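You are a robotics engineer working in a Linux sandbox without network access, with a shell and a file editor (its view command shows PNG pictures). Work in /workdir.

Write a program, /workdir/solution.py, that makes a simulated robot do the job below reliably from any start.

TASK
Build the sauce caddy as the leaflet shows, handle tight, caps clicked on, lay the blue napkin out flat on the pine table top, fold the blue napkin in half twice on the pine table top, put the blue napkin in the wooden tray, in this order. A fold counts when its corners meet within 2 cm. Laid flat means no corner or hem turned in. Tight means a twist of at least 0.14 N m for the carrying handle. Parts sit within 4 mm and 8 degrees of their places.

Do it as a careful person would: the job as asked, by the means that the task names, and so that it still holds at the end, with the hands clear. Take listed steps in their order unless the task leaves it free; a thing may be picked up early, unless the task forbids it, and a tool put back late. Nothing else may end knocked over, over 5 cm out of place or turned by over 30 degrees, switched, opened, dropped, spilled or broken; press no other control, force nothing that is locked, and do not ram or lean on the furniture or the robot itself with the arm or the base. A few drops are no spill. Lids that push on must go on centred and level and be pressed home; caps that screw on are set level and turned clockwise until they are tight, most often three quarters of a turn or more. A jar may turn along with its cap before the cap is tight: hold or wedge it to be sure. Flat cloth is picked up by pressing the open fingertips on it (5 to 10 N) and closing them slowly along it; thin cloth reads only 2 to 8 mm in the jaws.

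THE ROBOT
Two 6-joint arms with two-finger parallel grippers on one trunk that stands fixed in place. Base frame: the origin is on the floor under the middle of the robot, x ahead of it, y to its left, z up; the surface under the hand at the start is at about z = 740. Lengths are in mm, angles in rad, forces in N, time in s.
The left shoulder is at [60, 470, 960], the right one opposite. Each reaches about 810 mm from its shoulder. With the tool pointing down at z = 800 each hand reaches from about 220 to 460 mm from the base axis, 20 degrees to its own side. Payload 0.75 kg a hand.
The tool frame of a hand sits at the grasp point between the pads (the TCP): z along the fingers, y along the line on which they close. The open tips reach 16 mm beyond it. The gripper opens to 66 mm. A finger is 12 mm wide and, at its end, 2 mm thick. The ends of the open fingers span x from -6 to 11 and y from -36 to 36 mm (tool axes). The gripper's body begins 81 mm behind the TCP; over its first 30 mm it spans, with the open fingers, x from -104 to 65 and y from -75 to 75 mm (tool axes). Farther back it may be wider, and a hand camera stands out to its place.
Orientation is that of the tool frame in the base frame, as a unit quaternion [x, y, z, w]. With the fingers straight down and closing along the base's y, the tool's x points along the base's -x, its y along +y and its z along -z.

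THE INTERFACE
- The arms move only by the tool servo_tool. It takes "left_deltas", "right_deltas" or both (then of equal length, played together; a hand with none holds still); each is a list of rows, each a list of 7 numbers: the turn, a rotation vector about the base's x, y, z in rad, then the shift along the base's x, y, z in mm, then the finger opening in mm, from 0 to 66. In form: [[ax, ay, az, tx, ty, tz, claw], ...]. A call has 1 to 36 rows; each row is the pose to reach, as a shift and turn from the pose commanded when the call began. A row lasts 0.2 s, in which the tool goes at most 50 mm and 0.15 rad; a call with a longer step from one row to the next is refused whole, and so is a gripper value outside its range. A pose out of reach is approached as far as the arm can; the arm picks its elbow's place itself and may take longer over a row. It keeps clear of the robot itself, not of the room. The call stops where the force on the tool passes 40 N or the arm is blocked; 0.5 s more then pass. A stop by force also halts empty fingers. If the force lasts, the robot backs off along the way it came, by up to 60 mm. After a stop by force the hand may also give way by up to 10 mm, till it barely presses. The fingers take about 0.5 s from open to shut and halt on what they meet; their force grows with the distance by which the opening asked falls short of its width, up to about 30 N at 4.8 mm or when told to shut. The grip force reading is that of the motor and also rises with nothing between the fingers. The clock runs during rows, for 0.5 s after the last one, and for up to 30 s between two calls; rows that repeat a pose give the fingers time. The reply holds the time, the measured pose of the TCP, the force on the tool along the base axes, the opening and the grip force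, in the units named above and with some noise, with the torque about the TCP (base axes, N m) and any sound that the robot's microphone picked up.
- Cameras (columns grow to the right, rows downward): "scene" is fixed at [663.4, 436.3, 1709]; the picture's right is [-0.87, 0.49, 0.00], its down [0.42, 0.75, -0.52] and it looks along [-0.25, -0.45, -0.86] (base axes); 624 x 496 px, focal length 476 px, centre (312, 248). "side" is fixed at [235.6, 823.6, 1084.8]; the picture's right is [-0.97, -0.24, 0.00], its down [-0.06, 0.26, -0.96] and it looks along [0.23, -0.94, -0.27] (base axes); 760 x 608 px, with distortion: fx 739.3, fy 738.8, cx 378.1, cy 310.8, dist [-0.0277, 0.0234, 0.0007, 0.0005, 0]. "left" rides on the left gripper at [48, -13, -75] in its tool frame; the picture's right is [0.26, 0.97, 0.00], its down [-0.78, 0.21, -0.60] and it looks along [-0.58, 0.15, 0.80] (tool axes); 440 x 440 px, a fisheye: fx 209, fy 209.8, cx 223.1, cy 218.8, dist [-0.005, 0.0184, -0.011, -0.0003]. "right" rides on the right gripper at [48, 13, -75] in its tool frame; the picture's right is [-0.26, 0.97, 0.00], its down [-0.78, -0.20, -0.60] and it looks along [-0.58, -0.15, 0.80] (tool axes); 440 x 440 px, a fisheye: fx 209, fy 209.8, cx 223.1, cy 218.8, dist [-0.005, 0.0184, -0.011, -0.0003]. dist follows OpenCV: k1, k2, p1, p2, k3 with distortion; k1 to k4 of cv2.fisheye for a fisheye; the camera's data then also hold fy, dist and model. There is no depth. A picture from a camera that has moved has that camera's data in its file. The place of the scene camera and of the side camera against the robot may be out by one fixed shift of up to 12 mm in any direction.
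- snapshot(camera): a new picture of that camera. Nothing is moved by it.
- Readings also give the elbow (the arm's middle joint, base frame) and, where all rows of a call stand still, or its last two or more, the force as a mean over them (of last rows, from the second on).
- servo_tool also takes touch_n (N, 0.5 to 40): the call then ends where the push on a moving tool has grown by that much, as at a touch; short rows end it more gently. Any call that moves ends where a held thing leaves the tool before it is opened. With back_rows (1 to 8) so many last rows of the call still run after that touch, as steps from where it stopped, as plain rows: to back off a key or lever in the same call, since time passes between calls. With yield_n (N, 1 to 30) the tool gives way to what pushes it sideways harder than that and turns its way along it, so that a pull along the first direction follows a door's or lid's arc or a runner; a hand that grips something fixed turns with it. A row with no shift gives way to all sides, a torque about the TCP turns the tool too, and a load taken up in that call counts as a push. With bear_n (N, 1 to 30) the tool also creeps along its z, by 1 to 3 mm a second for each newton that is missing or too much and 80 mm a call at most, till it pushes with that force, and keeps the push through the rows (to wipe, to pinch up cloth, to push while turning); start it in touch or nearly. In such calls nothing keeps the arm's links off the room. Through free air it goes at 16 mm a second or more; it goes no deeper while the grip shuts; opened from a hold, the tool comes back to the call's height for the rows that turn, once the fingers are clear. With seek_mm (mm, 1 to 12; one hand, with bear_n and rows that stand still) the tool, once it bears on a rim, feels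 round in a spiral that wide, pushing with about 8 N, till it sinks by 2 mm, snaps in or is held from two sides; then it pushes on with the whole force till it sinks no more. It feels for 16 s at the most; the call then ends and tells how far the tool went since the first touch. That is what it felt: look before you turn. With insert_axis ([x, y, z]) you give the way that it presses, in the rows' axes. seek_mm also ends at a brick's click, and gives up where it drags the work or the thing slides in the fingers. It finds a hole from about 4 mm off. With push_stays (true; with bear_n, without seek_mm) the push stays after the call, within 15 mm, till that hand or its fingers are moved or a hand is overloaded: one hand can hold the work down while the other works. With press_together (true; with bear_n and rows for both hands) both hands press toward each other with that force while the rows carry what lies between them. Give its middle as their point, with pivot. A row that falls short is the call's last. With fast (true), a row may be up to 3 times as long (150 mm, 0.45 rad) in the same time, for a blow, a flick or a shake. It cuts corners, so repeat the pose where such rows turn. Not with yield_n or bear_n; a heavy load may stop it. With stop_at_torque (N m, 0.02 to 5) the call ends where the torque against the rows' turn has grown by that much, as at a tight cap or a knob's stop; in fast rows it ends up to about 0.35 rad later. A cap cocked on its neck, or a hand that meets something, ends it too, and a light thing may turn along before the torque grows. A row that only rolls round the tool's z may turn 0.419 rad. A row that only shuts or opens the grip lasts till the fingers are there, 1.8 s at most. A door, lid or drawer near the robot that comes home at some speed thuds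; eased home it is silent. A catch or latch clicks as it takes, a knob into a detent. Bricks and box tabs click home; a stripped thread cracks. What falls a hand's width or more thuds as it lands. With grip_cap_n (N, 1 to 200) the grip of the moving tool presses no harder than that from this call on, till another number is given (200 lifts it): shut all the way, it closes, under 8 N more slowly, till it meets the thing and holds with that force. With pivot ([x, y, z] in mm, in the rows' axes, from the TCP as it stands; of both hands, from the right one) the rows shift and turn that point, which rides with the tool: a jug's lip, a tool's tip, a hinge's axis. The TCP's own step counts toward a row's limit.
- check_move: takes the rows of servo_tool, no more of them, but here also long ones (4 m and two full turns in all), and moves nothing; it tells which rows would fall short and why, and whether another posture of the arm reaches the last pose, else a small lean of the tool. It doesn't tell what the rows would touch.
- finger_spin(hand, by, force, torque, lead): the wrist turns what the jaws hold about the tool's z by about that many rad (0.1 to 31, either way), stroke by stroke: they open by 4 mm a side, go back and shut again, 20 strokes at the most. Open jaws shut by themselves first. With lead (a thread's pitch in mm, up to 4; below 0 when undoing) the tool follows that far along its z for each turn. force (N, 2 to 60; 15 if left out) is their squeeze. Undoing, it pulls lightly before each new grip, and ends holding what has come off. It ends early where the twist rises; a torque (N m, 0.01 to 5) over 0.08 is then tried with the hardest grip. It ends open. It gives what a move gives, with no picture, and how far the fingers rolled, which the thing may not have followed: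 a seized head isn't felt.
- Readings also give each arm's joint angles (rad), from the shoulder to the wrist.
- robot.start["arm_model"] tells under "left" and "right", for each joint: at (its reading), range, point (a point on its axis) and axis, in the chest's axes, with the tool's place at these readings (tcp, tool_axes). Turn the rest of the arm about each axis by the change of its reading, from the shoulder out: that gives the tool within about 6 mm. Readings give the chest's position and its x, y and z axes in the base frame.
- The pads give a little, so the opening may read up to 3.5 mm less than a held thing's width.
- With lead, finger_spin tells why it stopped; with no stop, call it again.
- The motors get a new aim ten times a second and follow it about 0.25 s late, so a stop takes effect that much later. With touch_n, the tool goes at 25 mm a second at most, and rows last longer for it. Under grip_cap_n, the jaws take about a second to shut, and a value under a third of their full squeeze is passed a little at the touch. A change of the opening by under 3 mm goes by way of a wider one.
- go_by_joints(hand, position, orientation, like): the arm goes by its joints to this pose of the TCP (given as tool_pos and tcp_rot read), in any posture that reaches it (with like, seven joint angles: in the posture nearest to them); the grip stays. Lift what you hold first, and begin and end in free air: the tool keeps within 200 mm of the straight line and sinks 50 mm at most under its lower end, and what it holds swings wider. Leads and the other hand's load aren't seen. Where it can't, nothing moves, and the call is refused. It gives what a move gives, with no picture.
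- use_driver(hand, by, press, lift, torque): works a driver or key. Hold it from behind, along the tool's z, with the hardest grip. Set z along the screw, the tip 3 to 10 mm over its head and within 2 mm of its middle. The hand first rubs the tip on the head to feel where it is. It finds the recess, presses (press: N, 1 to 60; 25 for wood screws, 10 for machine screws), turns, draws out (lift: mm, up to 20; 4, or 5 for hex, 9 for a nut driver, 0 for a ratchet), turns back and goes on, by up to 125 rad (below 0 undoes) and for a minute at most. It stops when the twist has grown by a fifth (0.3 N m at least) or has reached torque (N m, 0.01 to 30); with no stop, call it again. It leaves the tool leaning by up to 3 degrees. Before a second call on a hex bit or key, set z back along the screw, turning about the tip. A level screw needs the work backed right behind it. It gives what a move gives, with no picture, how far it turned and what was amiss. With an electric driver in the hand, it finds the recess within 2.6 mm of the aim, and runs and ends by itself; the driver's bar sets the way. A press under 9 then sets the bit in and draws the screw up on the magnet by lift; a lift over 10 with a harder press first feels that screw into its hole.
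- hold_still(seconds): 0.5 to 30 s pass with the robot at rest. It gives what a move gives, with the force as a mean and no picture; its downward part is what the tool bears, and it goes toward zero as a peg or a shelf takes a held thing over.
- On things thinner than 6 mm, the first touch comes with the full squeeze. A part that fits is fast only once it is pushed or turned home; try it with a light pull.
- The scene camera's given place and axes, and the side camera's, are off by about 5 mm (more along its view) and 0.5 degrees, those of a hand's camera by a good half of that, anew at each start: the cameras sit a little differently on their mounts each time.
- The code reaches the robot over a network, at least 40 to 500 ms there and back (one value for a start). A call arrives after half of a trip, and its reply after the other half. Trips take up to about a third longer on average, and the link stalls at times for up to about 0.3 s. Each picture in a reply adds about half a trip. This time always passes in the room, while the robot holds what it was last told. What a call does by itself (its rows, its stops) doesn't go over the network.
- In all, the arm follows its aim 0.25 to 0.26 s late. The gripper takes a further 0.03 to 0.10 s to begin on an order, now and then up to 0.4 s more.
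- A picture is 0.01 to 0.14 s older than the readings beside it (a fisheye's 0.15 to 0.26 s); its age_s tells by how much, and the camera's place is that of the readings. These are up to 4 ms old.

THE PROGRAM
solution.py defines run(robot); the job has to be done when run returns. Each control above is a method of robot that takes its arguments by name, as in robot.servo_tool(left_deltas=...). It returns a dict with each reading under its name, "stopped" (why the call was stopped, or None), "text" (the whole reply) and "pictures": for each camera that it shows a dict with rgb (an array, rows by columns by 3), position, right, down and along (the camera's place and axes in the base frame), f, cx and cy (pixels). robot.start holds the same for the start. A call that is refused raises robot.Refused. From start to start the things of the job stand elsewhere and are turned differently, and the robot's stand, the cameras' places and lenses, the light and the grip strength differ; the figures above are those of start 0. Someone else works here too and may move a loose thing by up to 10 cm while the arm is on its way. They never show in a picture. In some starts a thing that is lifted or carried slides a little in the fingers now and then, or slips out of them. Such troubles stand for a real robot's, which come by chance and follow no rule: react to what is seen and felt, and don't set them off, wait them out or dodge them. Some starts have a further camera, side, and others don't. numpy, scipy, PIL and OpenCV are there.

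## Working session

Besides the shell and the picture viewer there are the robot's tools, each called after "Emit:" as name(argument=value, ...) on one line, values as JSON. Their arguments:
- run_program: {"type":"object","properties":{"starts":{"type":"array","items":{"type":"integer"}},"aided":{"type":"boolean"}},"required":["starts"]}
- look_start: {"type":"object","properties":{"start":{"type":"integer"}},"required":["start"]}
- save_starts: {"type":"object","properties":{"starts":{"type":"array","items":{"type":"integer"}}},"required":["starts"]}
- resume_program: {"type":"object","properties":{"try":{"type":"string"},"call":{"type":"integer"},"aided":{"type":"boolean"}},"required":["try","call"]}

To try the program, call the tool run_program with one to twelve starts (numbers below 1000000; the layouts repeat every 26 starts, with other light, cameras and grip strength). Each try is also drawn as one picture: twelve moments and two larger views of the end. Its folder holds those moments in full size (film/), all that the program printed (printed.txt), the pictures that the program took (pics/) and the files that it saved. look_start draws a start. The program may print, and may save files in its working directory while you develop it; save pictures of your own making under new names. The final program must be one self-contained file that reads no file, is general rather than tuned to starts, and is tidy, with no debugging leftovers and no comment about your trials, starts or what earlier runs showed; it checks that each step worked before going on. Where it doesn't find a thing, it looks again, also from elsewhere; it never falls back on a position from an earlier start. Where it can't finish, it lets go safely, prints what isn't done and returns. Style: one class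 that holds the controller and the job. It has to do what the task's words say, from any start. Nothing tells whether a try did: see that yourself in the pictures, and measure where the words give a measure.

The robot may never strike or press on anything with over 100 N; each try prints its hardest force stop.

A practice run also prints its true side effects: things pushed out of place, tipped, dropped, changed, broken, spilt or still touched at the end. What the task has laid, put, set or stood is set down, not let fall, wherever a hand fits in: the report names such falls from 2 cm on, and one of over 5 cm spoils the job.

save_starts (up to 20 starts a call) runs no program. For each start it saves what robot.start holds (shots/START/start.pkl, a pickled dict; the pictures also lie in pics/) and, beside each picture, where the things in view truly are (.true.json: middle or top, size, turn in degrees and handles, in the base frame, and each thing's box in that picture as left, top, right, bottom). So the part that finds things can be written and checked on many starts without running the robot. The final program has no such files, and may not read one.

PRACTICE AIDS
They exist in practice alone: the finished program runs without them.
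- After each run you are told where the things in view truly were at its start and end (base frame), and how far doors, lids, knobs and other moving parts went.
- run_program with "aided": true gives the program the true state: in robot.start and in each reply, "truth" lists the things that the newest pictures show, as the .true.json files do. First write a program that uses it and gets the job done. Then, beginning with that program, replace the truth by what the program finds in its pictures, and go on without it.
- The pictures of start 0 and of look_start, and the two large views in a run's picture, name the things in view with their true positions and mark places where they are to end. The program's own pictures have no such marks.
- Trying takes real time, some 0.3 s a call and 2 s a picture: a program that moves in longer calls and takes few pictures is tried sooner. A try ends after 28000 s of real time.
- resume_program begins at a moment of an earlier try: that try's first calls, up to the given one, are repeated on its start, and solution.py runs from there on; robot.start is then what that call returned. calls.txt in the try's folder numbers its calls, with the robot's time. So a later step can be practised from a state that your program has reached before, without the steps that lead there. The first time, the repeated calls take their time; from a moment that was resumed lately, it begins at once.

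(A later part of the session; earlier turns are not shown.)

View /workdir/v/a.png

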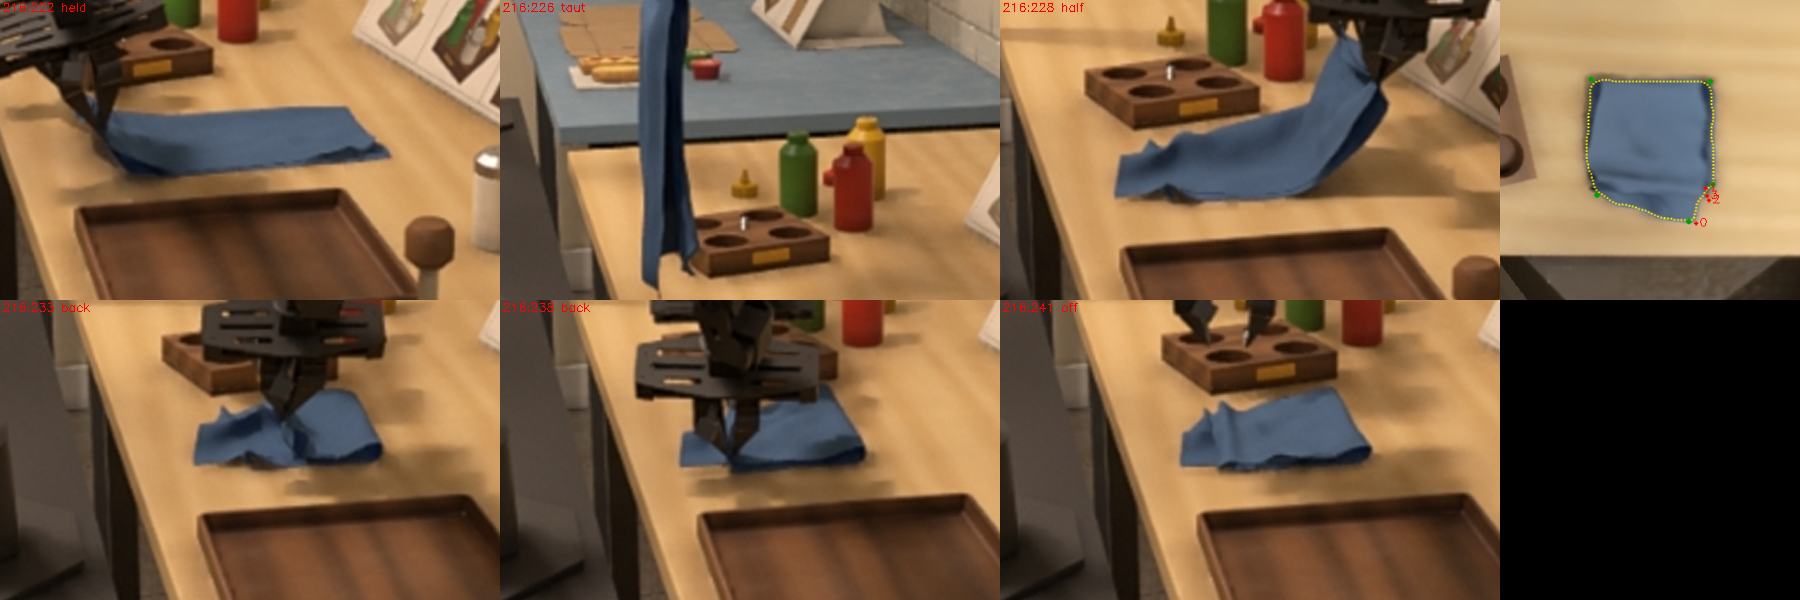

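```bash
cd /workdir; ls; wc -l src/*; ls dev; ls runs | tail -20
```

```text
dev
pics
runs
shots
solution.py
src
start0
v
   198 src/10_geometry.py
   391 src/20_vision.py
   154 src/25_cloth.py
    76 src/30_room.py
   153 src/50_motion.py
   287 src/60_seeing.py
   144 src/70_planning.py
   361 src/80_caddy.py
   489 src/85_napkin.py
     3 src/99_run.py
  2256 total
__pycache__
a.py
base0.py
base1.py
bc.py
body
build.py
cal1.pkl
cal1.py
cal2.py
cal3.py
cal4.py
cal5.py
cal6.py
cl
cx.py
e.py
e1.py
ed.py
fc.py
ff
fl
fr.py
fr2.py
fv.py
hm.py
hooks.py
hv.py
hw.py
keep15.pkl
keys.py
lay.py
lg
m1.py
m2.py
m3.py
m4.py
mont.py
mp.py
nl
o1.txt
o2.txt
plan0.py
pm
pq.py
pt.pkl
pt.py
pv.py
q.py
replay.py
s1.py
s2.py
sa.py
sag.py
sm.py
smoke.py
sol.py
sp.py
sq.py
src_bak1
src_bak2
src_bak3
src_bak4
src_bak5
src_bak6
src_bak7
st.py
t.py
tm
tr.py
traced.txt
v.py
vis0.py
vis1.py
vis2.py
world.py
wrap.py
x1.py
x2.py
058_start138
058_start164
058_start190
058_start216
058_start242
058_start268
058_start294
058_start34
058_start60
058_start8
058_start86
059_start216
060_start216
061_start216
062_start216
063_start216
064_start216
065_start216
066_start216
067_start216
```

```bash
cd /workdir; cat src/25_cloth.py
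```

```text
# ---------------------------------------------------------------- the napkin's shape

def cloth_at(views, points):
    """Which points look like cloth in all the views that can tell."""
    cloth = bare = 0
    for view in views:
        pixels = project(view, points)
        weight = sample(view.real, pixels) * view.focal[0] / norm(points - view.pos)
        cloth += weight * sample(view.maps['cloth'], pixels)
        bare += weight * sample(view.maps['bare'], pixels)
    return cloth > len(views) * bare + .1


def cloth_outline(views, centre, half_x, half_y, step):
    """The largest patch of cloth on a level, as points 1 mm apart that run anticlockwise."""
    points = grid(centre, half_x, half_y, step).reshape(-1, int(2 * half_x / step) + 1, 3)
    mask = cv2.morphologyEx(cloth_at(views, points).astype(np.uint8), cv2.MORPH_OPEN, np.ones((3, 3)))
    contours, _ = cv2.findContours(mask, cv2.RETR_EXTERNAL, cv2.CHAIN_APPROX_NONE)
    contour = max(contours, key=cv2.contourArea, default=None)
    if contour is None or cv2.contourArea(contour) * step ** 2 < 600:
        return None
    edge = gaussian_filter1d(points[contour[::-1, 0, 1], contour[::-1, 0, 0]], 1, axis=0, mode='wrap')
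    run = np.cumsum(norm(edge - np.roll(edge, 1, 0)))
    return np.transpose([np.interp(np.arange(run[-1]), run, axis, period=run[-1]) for axis in edge.T])


def area(outline):
    return np.cross(outline, np.roll(outline, -1, 0))[:, 2].sum() / 2


def edge_line(run):
    """A point on the straight line through a run of points, and its direction along the run."""
    dx, dy, x, y = cv2.fitLine(run[:, :2].astype(np.float32), cv2.DIST_HUBER, 0, .01, .01).ravel()
    direction = np.array([dx, dy, 0.])
    return np.array([x, y, run[0, 2]]), direction * np.sign((run[-1] - run[0]) @ direction)


def crossing(line, other):
    return line[0] + line[1] * (np.cross(other[0] - line[0], other[1])[2]
                                / (np.cross(line[1], other[1])[2] + 1e-9))


def corners_of(outline):
    """The outline's salient corners, anticlockwise."""
    ahead, behind = np.roll(outline, -24, 0) - outline, np.roll(outline, 24, 0) - outline
    angles = (bearing(behind.T) - bearing(ahead.T)) % (2 * np.pi)
    corners = []
    for index in np.flatnonzero((angles < 2.6) & (angles == minimum_filter1d(angles, 41, mode='wrap'))):
        first, second = [edge_line(outline[(index + sign * np.arange(8, 45)) % len(outline)])
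                         for sign in (1, -1)]
        pos = crossing(first, second)
        blunt = norm(outline[index] - pos)
        angle = (bearing(second[1]) - bearing(first[1])) % (2 * np.pi)
        corners.append(Record(index=index, pos=pos if blunt < 7 else outline[index], angle=angle,
                              inward=rot_z(angle / 2) @ first[1], blunt=blunt))
    return corners


def quadrangle(outline):
    """Where the four straight sides that fit an outline meet, anticlockwise."""
    box = cv2.boxPoints(cv2.minAreaRect(outline[:, :2].astype(np.float32)))
    ends = sorted(norm(outline[:, :2] - corner).argmin() for corner in box)
    sides = [edge_line(outline[np.linspace(a, b, 60)[6:-6].astype(int) % len(outline)])
             for a, b in zip(ends, [*ends[1:], ends[0] + len(outline)])]
    return np.array([crossing(sides[k - 1], sides[k]) for k in range(4)])


def corner_of(corners, hem, flank):
    """The corner between the sides that face these two ways; its frame's x points out over the hem."""
    facings = unit(np.cross(np.roll(corners, -1, 0) - corners, UP))
    k = (facings @ hem).argmax()
    side = int(np.cross(hem, flank)[2])
    return Record(name='corner', kind='corner', colour='cloth', side=side,
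                  pos=corners[(k + (side > 0)) % 4], rot=rot_z(bearing(facings[k])))


def inside(corner, from_hem, from_flank):
    return at_height(corner.pos - corner.rot @ (from_hem, corner.side * from_flank, 0), TABLE)


def sides_of(corners):
    return norm(np.roll(corners, -1, 0) - corners)


def flaw(outline, width, length):
    """By how much an outline misses a rectangle of this size: in a side, a diagonal or a corner."""
    corners = quadrangle(outline)
    diagonals = norm(corners[:2] - corners[2:])
    return max(*abs(np.sort(sides_of(corners)) - (width, width, length, length)),
               abs(diagonals[0] - diagonals[1]) / 2, *norm(outline[:, None] - corners).min(0))


def likely_hems(outline, crease):
    """Pairs of corners with a long, straight edge between them, the most like a hem first.

    Edges along the crease, the line by which the cloth was last held, count for less.
    """
    pairs = []
    for a, b in permutations(corners_of(outline), 2):
        length = norm(b.pos - a.pos)
        run = np.roll(outline, -a.index, 0)[:(b.index - a.index) % len(outline)]
        bulge = (run - a.pos) @ np.cross(unit(b.pos - a.pos), UP)
        score = min(length, 290) / 100 - max(length - 315, 0) / 15 - bulge.max() / 30 + bulge.min() / 80
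        for corner in (a, b):
            score -= max(corner.angle - 1.6, .3 * (1.4 - corner.angle), 0) + min(corner.blunt, 10) / 30
        if crease is not None and max(abs(a.pos[0] - crease), abs(b.pos[0] - crease)) < 60:
            score -= 2
        if length > 165 and score > 0:
            pairs.append(Record(score=score, ends=(a, b)))
    return sorted(pairs, key=lambda pair: -pair.score)


def nip_spot(tip, inward, across, depth, width):
    """Where and how to pin the cloth with one finger and sweep its tip up against it with the other."""
    return Record(tip=tip, inward=inward, depth=depth, pos=tip + inward * depth, across=across, width=width,
                  strict=4, anchor=across, dip=.03)


def dip_of(spot, rot):
    """By what angle the tool's outer finger is lower than its inner one."""
    return rot[2, 1] * np.sign(rot[:, 1] @ spot.across)


def dipped(spot, rot, dip):
    """The tool's rotation, rolled so that its outer finger is lower than its inner one by this angle."""
    closing = rot[:, 1] * np.sign(rot[:, 1] @ spot.across)
    return turn(np.cross(closing, UP) * (dip - closing[2])) @ rot


def corner_spot(corner, other=None):
    """The nip for a corner, at best nearly square to the hem that leads to another."""
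    across = corner.inward
    if other is not None:
        normal = unit(np.cross(UP, other.pos - corner.pos))
        across = unit(across + normal * (normal @ across) * 1.4)
    return nip_spot(corner.pos, corner.inward, across, P['depth'], 30.)


def press_spot(pos):
    """Where to set the shut fingers on the cloth."""
    return Record(pos=pos, across=FAR, width=1., strict=0, anchor=np.zeros(3), dip=0.)


def fold_spot(corner, outer, inner, from_flank, dip, anchor):
    """The nip for a corner, square to the hem, with the fingers this far in from it."""
    across = -corner.rot[:, 0]
    spot = nip_spot(corner.pos, unit(across - corner.side * corner.rot[:, 1]), across, 0., float(inner - outer))
    spot.pos, spot.strict, spot.dip, spot.anchor = inside(corner, (inner + outer) / 2, from_flank), 7, dip, across * anchor
    return spot


P = dict(depth=12., lip=34., force=lambda: 8, z=8., open=44., roll=.006)
```

```bash
cd /workdir; cat src/85_napkin.py
```

```text
    # ------------------------------------------------------------ handling cloth

    def fingertips(self, hand):
        pos, rot = self.tool(hand)
        return pos + rot @ FINGERTIP

    def upright(self, hand):
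        """The tool's rotation, were it to point straight down."""
        return pointing(bearing(self.tool(hand)[1][:, 1]) - np.pi / 2)

    def leaning(self, hand, point, rot):
        """The tool's pose with its fingertips at a point, leaning out as far as reach demands."""
        axis, spare = unit(np.cross(point - SHOULDER[hand], UP)), .3 * ramp(point[2] - TABLE, 130, 250)
        for lean in np.arange(0, 1.65, .04):
            leant = turn(axis * lean) @ rot
            pose = point - leant @ FINGERTIP, leant
            q = self.joints_for(hand, pose)
            if q[1] < JOINT_HIGH[1] - .01 and q[2] > JOINT_LOW[2] + .15 + spare * ramp(q[4], .3, .8):
                break
        return pose

    def lead(self, ways, speed=.6, rest=1, **options):
        """Leads fingertips along ways of (point, rotation); tells whether all got there with cloth."""
        tracks = {}
        for hand, way in ways.items():
            start = (self.fingertips(hand), self.tool(hand)[1])
            tracks[hand] = self.line(hand, [self.leaning(hand, *pose) for a, b in zip([start, *way], way)
                                            for pose in between(a, b, 3)])
        if self.apart(tracks) > 0:
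            self.follow(tracks, speed, rest, **options)
        return self.holds(ways) and all(norm(self.fingertips(hand) - way[-1][0]) < 35
                                        for hand, way in ways.items())

    def lift(self, hands, height, speed=.6):
        return self.lead({hand: [(self.fingertips(hand) + UP * height, self.tool(hand)[1])]
                          for hand in hands}, speed)

    def holds(self, hands):
        return all(self.gap(hand) > .7 and self.arms[hand].gap == 0 for hand in hands)

    def look_past_arms(self, name):
        """A view in which the arms and the caddy are masked."""
        view = self.isolate(self.look(name), self.things['table'])
        for hand in set(HANDS) - {name}:
            centres, radii = self.arm_spheres(hand, [self.joints(hand)])
            sizes = (radii + 12) * view.focal[0] / norm(centres[0] - view.pos)
            for pixel, size in zip(np.clip(project(view, centres[0]), -2000, 2000), sizes):
                for mask in (view.free, view.real):
                    cv2.circle(mask, pixel.astype(int).tolist(), int(size) + 1, 0, -1)
        return view

    def view_napkin(self):
        """The napkin's outline, as the fixed camera and both hands see it from above."""
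        for _ in range(4):
            poses, near = {}, self.napkin
            for hand in HANDS:
                place = np.array([np.clip(near[0], 340, 400), near[1] + 230 * SIDE[hand], TABLE + 240])
                poses[hand] = self.leaning(hand, place, pointing(-1.4 * SIDE[hand], .55))
                self.arms[hand].gap = OPEN
            self.swing_to(poses, rest=2)
            views = [self.look_past_arms(name) for name in ('scene', *HANDS)]
            outline = cloth_outline(views, at_height(near, TABLE + 2), 300, 450, 2)
            self.recheck(views, self.things['tray'])
            self.draw('view', views, outline)
            if outline is None:
                views = self.overview() + self.sweep()
                outline = cloth_outline(views, self.things['table'].pos + UP * 2, 350, 700, 5)
            if outline is not None:
                self.napkin = outline.mean(0)
                if norm(self.napkin - near) < 130 and len(views) == 3:
                    return outline
        raise RuntimeError('the napkin is not to be found')

    def pinch_options(self, hand, spot, turning):
        """Costs and poses for setting the fingertips on a spot and turning afterward, the best first."""
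        if distance_to(self.things['tray'], spot.pos) < spot.width / 2 + 12:
            return []
        poses, penalties = [], []
        for step, tilt in product(range(24), (0, .15, .3, .5, .7, .9, -.15, -.3, -.5, -.7, -.9)):
            heading = bearing(spot.across) + np.pi / 2 + step * np.pi / 12
            pos, rot = pinch_pose(spot.pos, pointing(heading, tilt))
            poses.append((pos, rot))
            q = self.joints_for(hand, (pos, rot))
            penalties.append(spot.strict * abs(wrap(step * np.pi / 12, np.pi)) + 1.5 * abs(tilt)
                             + 5 * ramp(abs(q[5]), 1.6, 2.6) + 3 * ramp(q[1], 1.16, 1.2)
                             + 9 * ramp(abs(wrap(heading + turning + .8 * SIDE[hand])), 2, 2.5)
                             + 5 * ramp(pos[0] - rot[0, 2] * HAND_LENGTH, 260, 220))
        cost = self.awkwardness(hand, poses, OPEN, HOVER) + penalties
        return [(cost[i], poses[i]) for i in np.argsort(cost)[:25] if np.isfinite(cost[i])]

    def pinch_poses(self, spots):
        """The cost of getting at these spots, one for each hand named, and the poses for it."""
        best, turning = (np.inf, None), 0.
        if len(spots) == 2 and spots['left'].width > 1:
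            turning = np.pi / 2 - bearing(spots['left'].pos - spots['right'].pos)
        for choice in product(*[self.pinch_options(hand, spot, turning) for hand, spot in spots.items()]):
            cost, poses = sum(c[0] for c in choice), dict(zip(spots, (c[1] for c in choice)))
            if cost < best[0]:
                room = self.apart({hand: [self.joints_for(hand, pose)] for hand, pose in poses.items()})
                cost += 3 * np.exp(-room / 25) if room > 20 else np.inf
            if cost < best[0]:
                best = (cost, poses)
        return best

    def share_out(self, *spots):
        """The cost of getting at one spot or two, and which hand is to take which."""
        choices = [dict(zip(hands, spots)) for hands in permutations(HANDS)]
        costs = [self.pinch_poses(choice)[0] for choice in choices]
        return min(costs), choices[np.argmin(costs)]

    def hover(self, spots):
        """Brings the hands to just above their spots; tells whether they can get there."""
        _, poses = self.pinch_poses(spots)
        if poses is None:
            return False
        for hand in set(HANDS) - set(spots):
            self.park(hand)
        for hand, spot in spots.items():
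            self.arms[hand].gap = spot.width
            spot.rot = turn(np.cross(spot.across, UP) * spot.dip) @ poses[hand][1]
        self.swing_to({hand: self.overhead(hand, pose, TABLE + 130) for hand, pose in poses.items()})
        self.follow({hand: self.line(hand, [raised(pose, 45)]) for hand, pose in poses.items()}, .6, rest=2)
        return all(norm(self.tool(hand)[0] - raised(pose, 45)[0]) < 25 for hand, pose in poses.items())

    def aim(self, spots):
        """Corrects the spots by what each hand sees from just above; tells whether the cloth is there."""
        for hand, spot in spots.items():
            middle = at_height(spot.tip + spot.inward * 15, TABLE + 3)
            outline = cloth_outline([self.look_past_arms(hand)], middle, 36, 36, 1)
            if outline is None:
                return False
            depths = outline @ spot.inward
            cap = outline[depths < depths.min() + 14].mean(0)
            shift = at_height(cap - spot.inward * (cap @ spot.inward - depths.min() + 1) - spot.tip, 0)
            self.say('AIM', hand, shift.round(1), round(shift @ spot.inward, 1), 'dip', round(spot.rot[2, 1] * np.sign(spot.rot[:, 1] @ spot.across), 2), spot.width, spot.depth)
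            if norm(shift) > 30:
                return False
            spot.pos, spot.tip = spot.pos + shift, spot.tip + shift
        return True

    def touch_down(self, spots, force):
        for hand, spot in spots.items():
            self.settle(hand, raised(pinch_pose(spot.pos, spot.rot), 8), 2.)
        self.stay(spots, 6, bear_n=force, insert_axis=[0, 0, -1])

    def feel_level(self, spots):
        """Touches down with each finger in turn, and finds the slant at which both will bear alike."""
        level = dict.fromkeys(spots, 0.)
        for dip in (.09, -.09):
            self.follow({hand: self.line(hand, [raised(pinch_pose(spot.pos, dipped(spot, spot.rot, dip)), 12)])
                         for hand, spot in spots.items()}, .5, rest=1)
            self.stay(spots, 8, bear_n=5, insert_axis=[0, 0, -1])
            for hand, spot in spots.items():
                height = self.fingertips(hand)[2] - 5 * abs(self.tool(hand)[1][2, 0])
                level[hand] += dip_of(spot, self.tool(hand)[1]) / 2 - np.sign(dip) * height / (spot.width + 2)
                self.say('TOUCH', hand, round(dip_of(spot, self.tool(hand)[1]), 3), round(height, 2), self.reading[hand + '_ft_force'], round(self.tool(hand)[1][2, 0], 2))
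        self.say('LEVEL', level)
        for hand, spot in spots.items():
            spot.rot = dipped(spot, spot.rot, np.clip(level[hand], -.08, .08) + spot.dip)

    def pinch(self, spots):
        """Presses the fingertips on the cloth, level, shuts them along it and lifts a little."""
        bearing_down = dict(bear_n=P['force'](), insert_axis=[0, 0, -1])
        self.say('FORCE', bearing_down['bear_n'])
        self.touch_down(spots, bearing_down['bear_n'])
        for _ in range(2):
            closing = {hand: self.tool(hand)[1][:, 1] for hand in spots}
            self.send({hand: [(np.zeros(3), turn(np.cross(UP, y) * (y[2] - spots[hand].rot[2, 1])))] * 3
                       for hand, y in closing.items()}, **bearing_down)
        self.say('LANDED', {hand: [*(self.fingertips(hand) - spot.pos).round(1).tolist(), round(float(dip_of(spot, self.tool(hand)[1])), 3)] for hand, spot in spots.items()})
        self.slide_fingers(spots, 0., {hand: np.r_[np.cross(spot.across, UP) * P['roll'], spot.anchor / 2]
                                       for hand, spot in spots.items()}, **bearing_down)
        self.say('SHUT', {hand: [*(self.fingertips(hand) - spot.pos).round(1).tolist(), round(float(dip_of(spot, self.tool(hand)[1])), 3)] for hand, spot in spots.items()})
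        return self.lift(spots, 15, .3)

    def take(self, spots):
        """Pinches the cloth up; a hand that misses it tries again, wider and at another slant."""
        if not self.hover(spots):
            return False
        for slant in (.02, -.05, .03, 0):
            if not self.aim(spots):
                return False
            if P.get('level'):
                self.feel_level(spots)
            self.pinch(spots)
            spots = {hand: spot for hand, spot in spots.items() if not self.holds([hand])}
            if not spots:
                return True
            for hand, spot in spots.items():
                self.arms[hand].gap = spot.width = min(spot.width + 7, OPEN)
                spot.pos = spot.pos + spot.across * 4
                spot.rot = turn(np.cross(spot.across, UP) * slant) @ spot.rot
            self.lead({hand: [(at_height(spot.pos, TABLE + 45), spot.rot)] for hand, spot in spots.items()}, rest=3)
        return False

    def release(self, hands, drifts=None):
        self.slide_fingers(hands, 30., drifts)
        self.lift(hands, 100, .4)

    def give_up_hold(self):
        """Lowers whatever cloth a hand still holds onto the table, and lets go of it."""
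        holding = [hand for hand in HANDS if self.holds([hand])]
        if len(holding) == 1 and self.fingertips(*holding)[2] > TABLE + 110:
            self.trail(*holding)
        if holding:
            self.lead({hand: [(at_height(self.fingertips(hand), TABLE + 15), self.tool(hand)[1])]
                       for hand in holding})
            self.slide_fingers(holding, 40.)
        for hand in HANDS:
            if self.fingertips(hand)[2] < TABLE + 80:
                self.lift([hand], 100)

    # ------------------------------------------------------------ laying the napkin flat

    def choose_bench(self):
        """The middle of a free patch of table, within reach of both hands, to spread the napkin on."""
        table, tray, leaflet = (self.things[name] for name in ('table', 'tray', 'leaflet'))
        places = grid((420, 0, TABLE), 30, 300, 5)
        patches = places[:, None] + grid(np.zeros(3), NAPKIN / 2, NAPKIN / 2, 30)
        room = np.minimum(room_among([table, leaflet], patches) - 20, room_among([leaflet, tray], patches) - 35)
        wish = (400, min(0, table.pos[1] + 130), TABLE)
        return places[(norm(places - wish) - 10 * np.minimum(room.min(1), 0)).argmin()]

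    def trail(self, hand):
        """Lets the cloth hang from one hand, and draws it out along the table."""
        def way(*stations):
            return {hand: [(np.array([390, first + (last - first) * share, TABLE + z]), pointing(-1.3 * SIDE[hand]))
                           for share, z in stations]}

        first = np.clip(self.bench[1] + (-170 if hand == 'left' else 230), -200, 200)
        last = np.clip(first + 410 * SIDE[hand], self.bench[1] - 140, self.things['caddy'].pos[1] - 210)
        return (self.lift([hand], 150, 1.) and self.lead(way((0, 400)), 1., rest=4)
                and self.lead(way((.4, 290), (.95, 30), (1, 8))))

    def hang_out(self, place):
        """Raises the cloth with both hands and brings them side by side, leaning apart as need be."""
        chord = self.fingertips('left') - self.fingertips('right')
        start = (self.fingertips('right') + chord / 2, rot_z(bearing(chord) - np.pi / 2))
        end, ways = (place + UP * 335, np.eye(3)), {}
        for lean in (.2, .4, .6, .8):
            holds = {hand: (np.array([0, SIDE[hand] * norm(chord) / 2, 0]),
                            rot_x(-lean * SIDE[hand]) @ start[1].T @ self.upright(hand)) for hand in HANDS}
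            if self.apart({hand: [self.joints_for(hand, self.leaning(hand, *compose(raised(end, -300), hold)))]
                           for hand, hold in holds.items()}) > 25:
                break
        for hand, hold in holds.items():
            now = compose(invert(start), (self.fingertips(hand), self.tool(hand)[1]))
            ways[hand] = list(map(compose, between(start, end, 4), between(now, hold, 4)))
        return self.lead(ways) and {hand: hold[1] for hand, hold in holds.items()}

    def span(self):
        return norm(self.fingertips('left') - self.fingertips('right'))

    def tauten(self, force=3):
        """Draws the hands apart until the cloth between them is taut."""
        for hand in HANDS * 2:
            before = self.span()
            self.stay([hand], 14, bear_n=force, insert_axis=[0, SIDE[hand], 0])
            if self.span() < before + 12 or not self.holds(HANDS):
                break
        self.hang('taut')

    def spread(self, sense):
        """Lets the cloth hang taut between both hands; lays it out toward the robot, or away at -1."""
        def ways(*stations):
            return {hand: [(np.array([x, self.bench[1] + SIDE[hand] * self.span() / 2, TABLE + z]), rot)
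                           for x, z in stations] for hand, rot in rots.items()}

        rots = self.lift(HANDS, 120) and self.hang_out(self.bench)
        if not rots:
            return False
        self.tauten()
        depth = np.interp(self.span(), (180, 255, 380), (310, 280, 210))
        first, last = np.clip(self.bench[0] + sense * 230, 200, 640), self.bench[0] - sense * 132
        return (self.lead(ways((first, depth + 25)), rest=4)
                and self.lead(ways(*[(first + (last - first) * share, z)
                                     for share, z in ((.06, depth), (.86, 20), (1, 6))])))

    def take_by_hem(self, outline, crease, least):
        """Spreads the cloth by the ends of what looks most like a hem; tells whether that was done."""
        for pair in likely_hems(outline, crease)[:4]:
            cost, spots = self.share_out(*[corner_spot(*ends) for ends in permutations(pair.ends)])
            self.say('PAIR', round(pair.score, 2), [c.pos[:2].round().tolist() for c in pair.ends], cost)
            if pair.score > least and cost < 16:
                chord = spots['left'].pos - spots['right'].pos
                beyond = (outline.mean(0) - spots['right'].pos) @ np.cross(chord, UP) > 0
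                return self.take(spots) and self.spread(1 if beyond else -1)
        return None

    def take_by_tip(self, outline):
        """Trails the cloth by a corner that sticks far out."""
        for corner in sorted(corners_of(outline), key=lambda c: 30 * c.angle - norm(c.pos - outline.mean(0))):
            cost, spots = self.share_out(corner_spot(corner))
            if cost < 8:
                return self.take(spots) and self.trail(*spots)
        raise RuntimeError('no hand can get at the napkin')

    def lay_flat(self):
        """Takes the napkin up and lays it out anew until it lies flat; gives its corners."""
        crease, before = None, 0.
        for attempt in range(18):
            outline = self.view_napkin()
            self.bench = self.choose_bench()
            self.say('FLAW', flaw(outline, FLAT, FLAT), sides_of(quadrangle(outline)).round())
            if flaw(outline, FLAT, FLAT) < 13 and norm((self.napkin - self.bench) * (1.7, 1, 0)) < 60:
                return quadrangle(outline)
            share = area(outline) / NAPKIN ** 2
            stuck = crease is not None and share < min(.5, 1.05 * before)
            done = None if stuck else self.take_by_hem(outline, crease, .3 if attempt else 1.5)
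            crease = self.fingertips('left')[0] if done else None
            if done is None:
                done = self.take_by_tip(outline)
            if done:
                self.napkin = self.bench
                self.release([hand for hand in HANDS if self.holds([hand])])
            self.give_up_hold()
            before = share
        raise RuntimeError('the napkin would not lie flat')

    # ------------------------------------------------------------ folding and putting away

    def measure_corner(self, views, corner):
        return self.measure(views, corner, [0, 0, .06, 25, 25, 0], reaches=(40, 25, 14, 8, 5))

    def fold(self, corners, nips):
        """Takes the near corners up, lays half of the cloth out, and the other half back over it."""
        def ways(*stations):
            ends = [inside(target, P['aim'], 0) for target in targets]
            frame = (np.mean(ends, 0), rot_z(bearing(ends[0] - ends[1]) - np.pi / 2))
            return {hand: [compose(frame, (np.array([x, SIDE[hand] * span / 2, z]), rots[hand]))
                           for x, z in stations] for hand in HANDS}

        targets = [corner_of(corners, -FAR, LEFT * SIDE[hand]) for hand in HANDS]
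        if not self.take({hand: fold_spot(corner, *nips[hand]) for hand, corner in zip(HANDS, targets)}):
            return False
        self.lift(HANDS, 25, .3)
        self.look('right')
        self.hang('held')
        rots = self.lift(HANDS, 100) and self.hang_out(self.bench - FAR * 150)
        if not rots:
            return False
        self.tauten()
        span = self.span()
        for hand, target in zip(HANDS, targets):
            target.pos, target.rot = self.bench + (-100, SIDE[hand] * (span / 2 + 8), 2), rot_z(np.pi)
        if not self.lead(ways(*P['out']), .5, rest=2):
            return False
        self.hang('half')
        for stations in P['back']:
            views = [self.look_past_arms(name) for name in ('scene', *HANDS)]
            for target in targets:
                self.measure_corner(views, target)
            if not self.lead(ways(*stations), .35, rest=2):
                return False
            self.hang('back')
        self.release(HANDS)
        self.hang('off')
        self.napkin = self.bench
        return True

    def swivel(self, corners):
        """Slides the napkin round by a quarter turn under the fingertips."""
        spots = {hand: press_spot(inside(corner_of(corners, -FAR * SIDE[hand], LEFT * SIDE[hand]), 25, 25))
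                 for hand in HANDS}
        if not self.hover(spots):
            return
        self.touch_down(spots, 3)
        start = (corners.mean(0), corner_of(corners, FAR, LEFT).rot)
        way = between(start, (at_height(self.bench, start[0][2]), rot_z(np.pi / 2)), 4)
        self.lead({hand: [compose(pose, compose(invert(start), (self.fingertips(hand), self.upright(hand))))
                          for pose in way] for hand in HANDS}, .4, bear_n=3, insert_axis=[0, 0, -1])
        self.hang('swivelled')
        self.lift(HANDS, 80)
        self.napkin = self.bench

    def draw_into_tray(self, corners):
        """Takes the folded napkin by its back and draws it, low, over the tray's rim."""
        hand, tray, back = 'right', self.things['tray'], corner_of(corners, FAR, LEFT)
        self.find_tray()
        spots = {hand: nip_spot(inside(back, 0, HALVED / 2), -back.rot[:, 0], -back.rot[:, 0], P['lip'] / 2 - 2, P['lip'] + 16)}
        if not (self.hover(spots) and self.pinch(spots)):
            return False
        self.hang('held')
        start, rot = at_height(self.fingertips(hand), TABLE), back.rot.T @ self.upright(hand)
        entry = least_turned(tray.rot, rot_z(bearing(tray.pos - start)))
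        rim = tray.pos - entry[:, 0] * 70
        curve = CubicHermiteSpline((0, 1), (start, rim), norm(rim - start) * np.array([back.rot, entry]) @ FAR)
        way = [(curve(t) + UP * 45, rot_z(bearing(curve(t, 1))) @ rot) for t in np.linspace(0, 1, 9)[1:]]
        if not self.lead({hand: way}, .4):
            return False
        self.hang('rim')
        way = [(tray.pos + entry @ (x, 0, z), entry @ rot) for x, z in ((0, 45), (55, 30), (65, 14))]
        if not self.lead({hand: way}, .3):
            return False
        self.release([hand], {hand: np.r_[0, 0, 0, -entry[:, 0] / 2]})
        self.hang('laid')
        self.napkin = tray.pos
        return True

    def find_tray(self):
        """Measures the tray anew; gives the views of it."""
        tray = self.things['tray']
        for _ in range(3):
            if tray.pos is None:
                self.locate(tray)
            close = self.look_at(tray.pos, grid(tray.pos + UP * 270, 120, 120, 60))
            views = [self.look_past_arms('scene')] + close
            if self.recheck(views, tray):
                return views
            tray.pos = None
        raise RuntimeError('the tray is not to be found')

    def fold_across(self, corners):
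        return self.fold(corners, P['n1'])

    def fold_along(self, corners):
        if np.ptp(corners[:, 1]) > np.ptp(corners[:, 0]):
            self.swivel(corners)
            corners = quadrangle(self.view_napkin())
        return self.fold(corners, P['n2'])

    def view_in_tray(self):
        """The napkin's outline if it lies wholly in the tray, else None."""
        view, tray = self.find_tray()[-1], self.things['tray']
        outline = cloth_outline([view], tray.pos + UP * 10, 250, 250, 2)
        self.draw('tray', [view], outline)
        if outline is None or abs((outline - tray.pos) @ tray.rot).max() > BOX['tray'][0] - 4:
            return None
        return outline

    def put_napkin_away(self):
        """Goes from step to step as each is seen to have worked, and back if the napkin is upset."""
        steps = [(self.fold_across, FLAT), (self.fold_along, HALVED), (self.draw_into_tray, HALVED)]
        self.heap = np.zeros((0, 3))
        for _ in range(5):
            self.steps_done = 1
            corners, size = self.lay_flat(), (FLAT, FLAT)
            self.steps_done = 2
            for _ in range(8):
                step, length = steps[self.steps_done - 2]
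                self.say('STEP', step.__name__)
                step(corners)
                self.give_up_hold()
                stowed = self.view_in_tray() if step == self.draw_into_tray else None
                outline = self.view_napkin() if stowed is None else stowed
                corners = quadrangle(outline)
                self.say('FLAW', flaw(outline, HALVED, length), sides_of(corners).round())
                if flaw(outline, HALVED, length) < 40 and (step != self.draw_into_tray or stowed is not None):
                    self.steps_done, size = self.steps_done + 1, (HALVED, length)
                elif flaw(outline, *size) > 13:
                    break
                if self.steps_done == len(STEPS):
                    return
        raise RuntimeError('the napkin would not stay neatly folded')

    # ------------------------------------------------------------ the job

    def free_hands(self):
        """Sets down whatever the hands hold, and takes them out of the way."""
        for hand, arm in self.arms.items():
            if arm.load is not None and arm.load.kind == 'caddy':
                self.lower(hand, at_height(arm.load.pos, TABLE))
                self.let_go(hand)
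            elif arm.load is not None:
                spots = self.free_spots(arm.load)
                self.set_down(hand, spots[(norm(spots - arm.load.pos) + norm(spots - SHOULDER[hand]).clip(450)).argmin()])
        self.give_up_hold()
        for hand in HANDS:
            self.park(hand)

    def attempt(self, step, *arguments):
        """Tells whether a step could be done; if not, says why and frees the hands."""
        try:
            step(*arguments)
            return True
        except (RuntimeError, self.robot.Refused) as trouble:
            print(f'Trouble: {trouble}.')
        if step != self.free_hands:
            self.attempt(self.free_hands)
        return False

    def run(self):
        if self.attempt(self.survey) and self.attempt(self.build_caddy):
            self.say('BUILT')
            self.steps_done = 1
            for step in (self.free_hands, self.put_napkin_away, self.free_hands):
                self.attempt(step)
        print('Not done: ' + '; '.join(STEPS[self.steps_done:]) if STEPS[self.steps_done:] else 'All done.')
```

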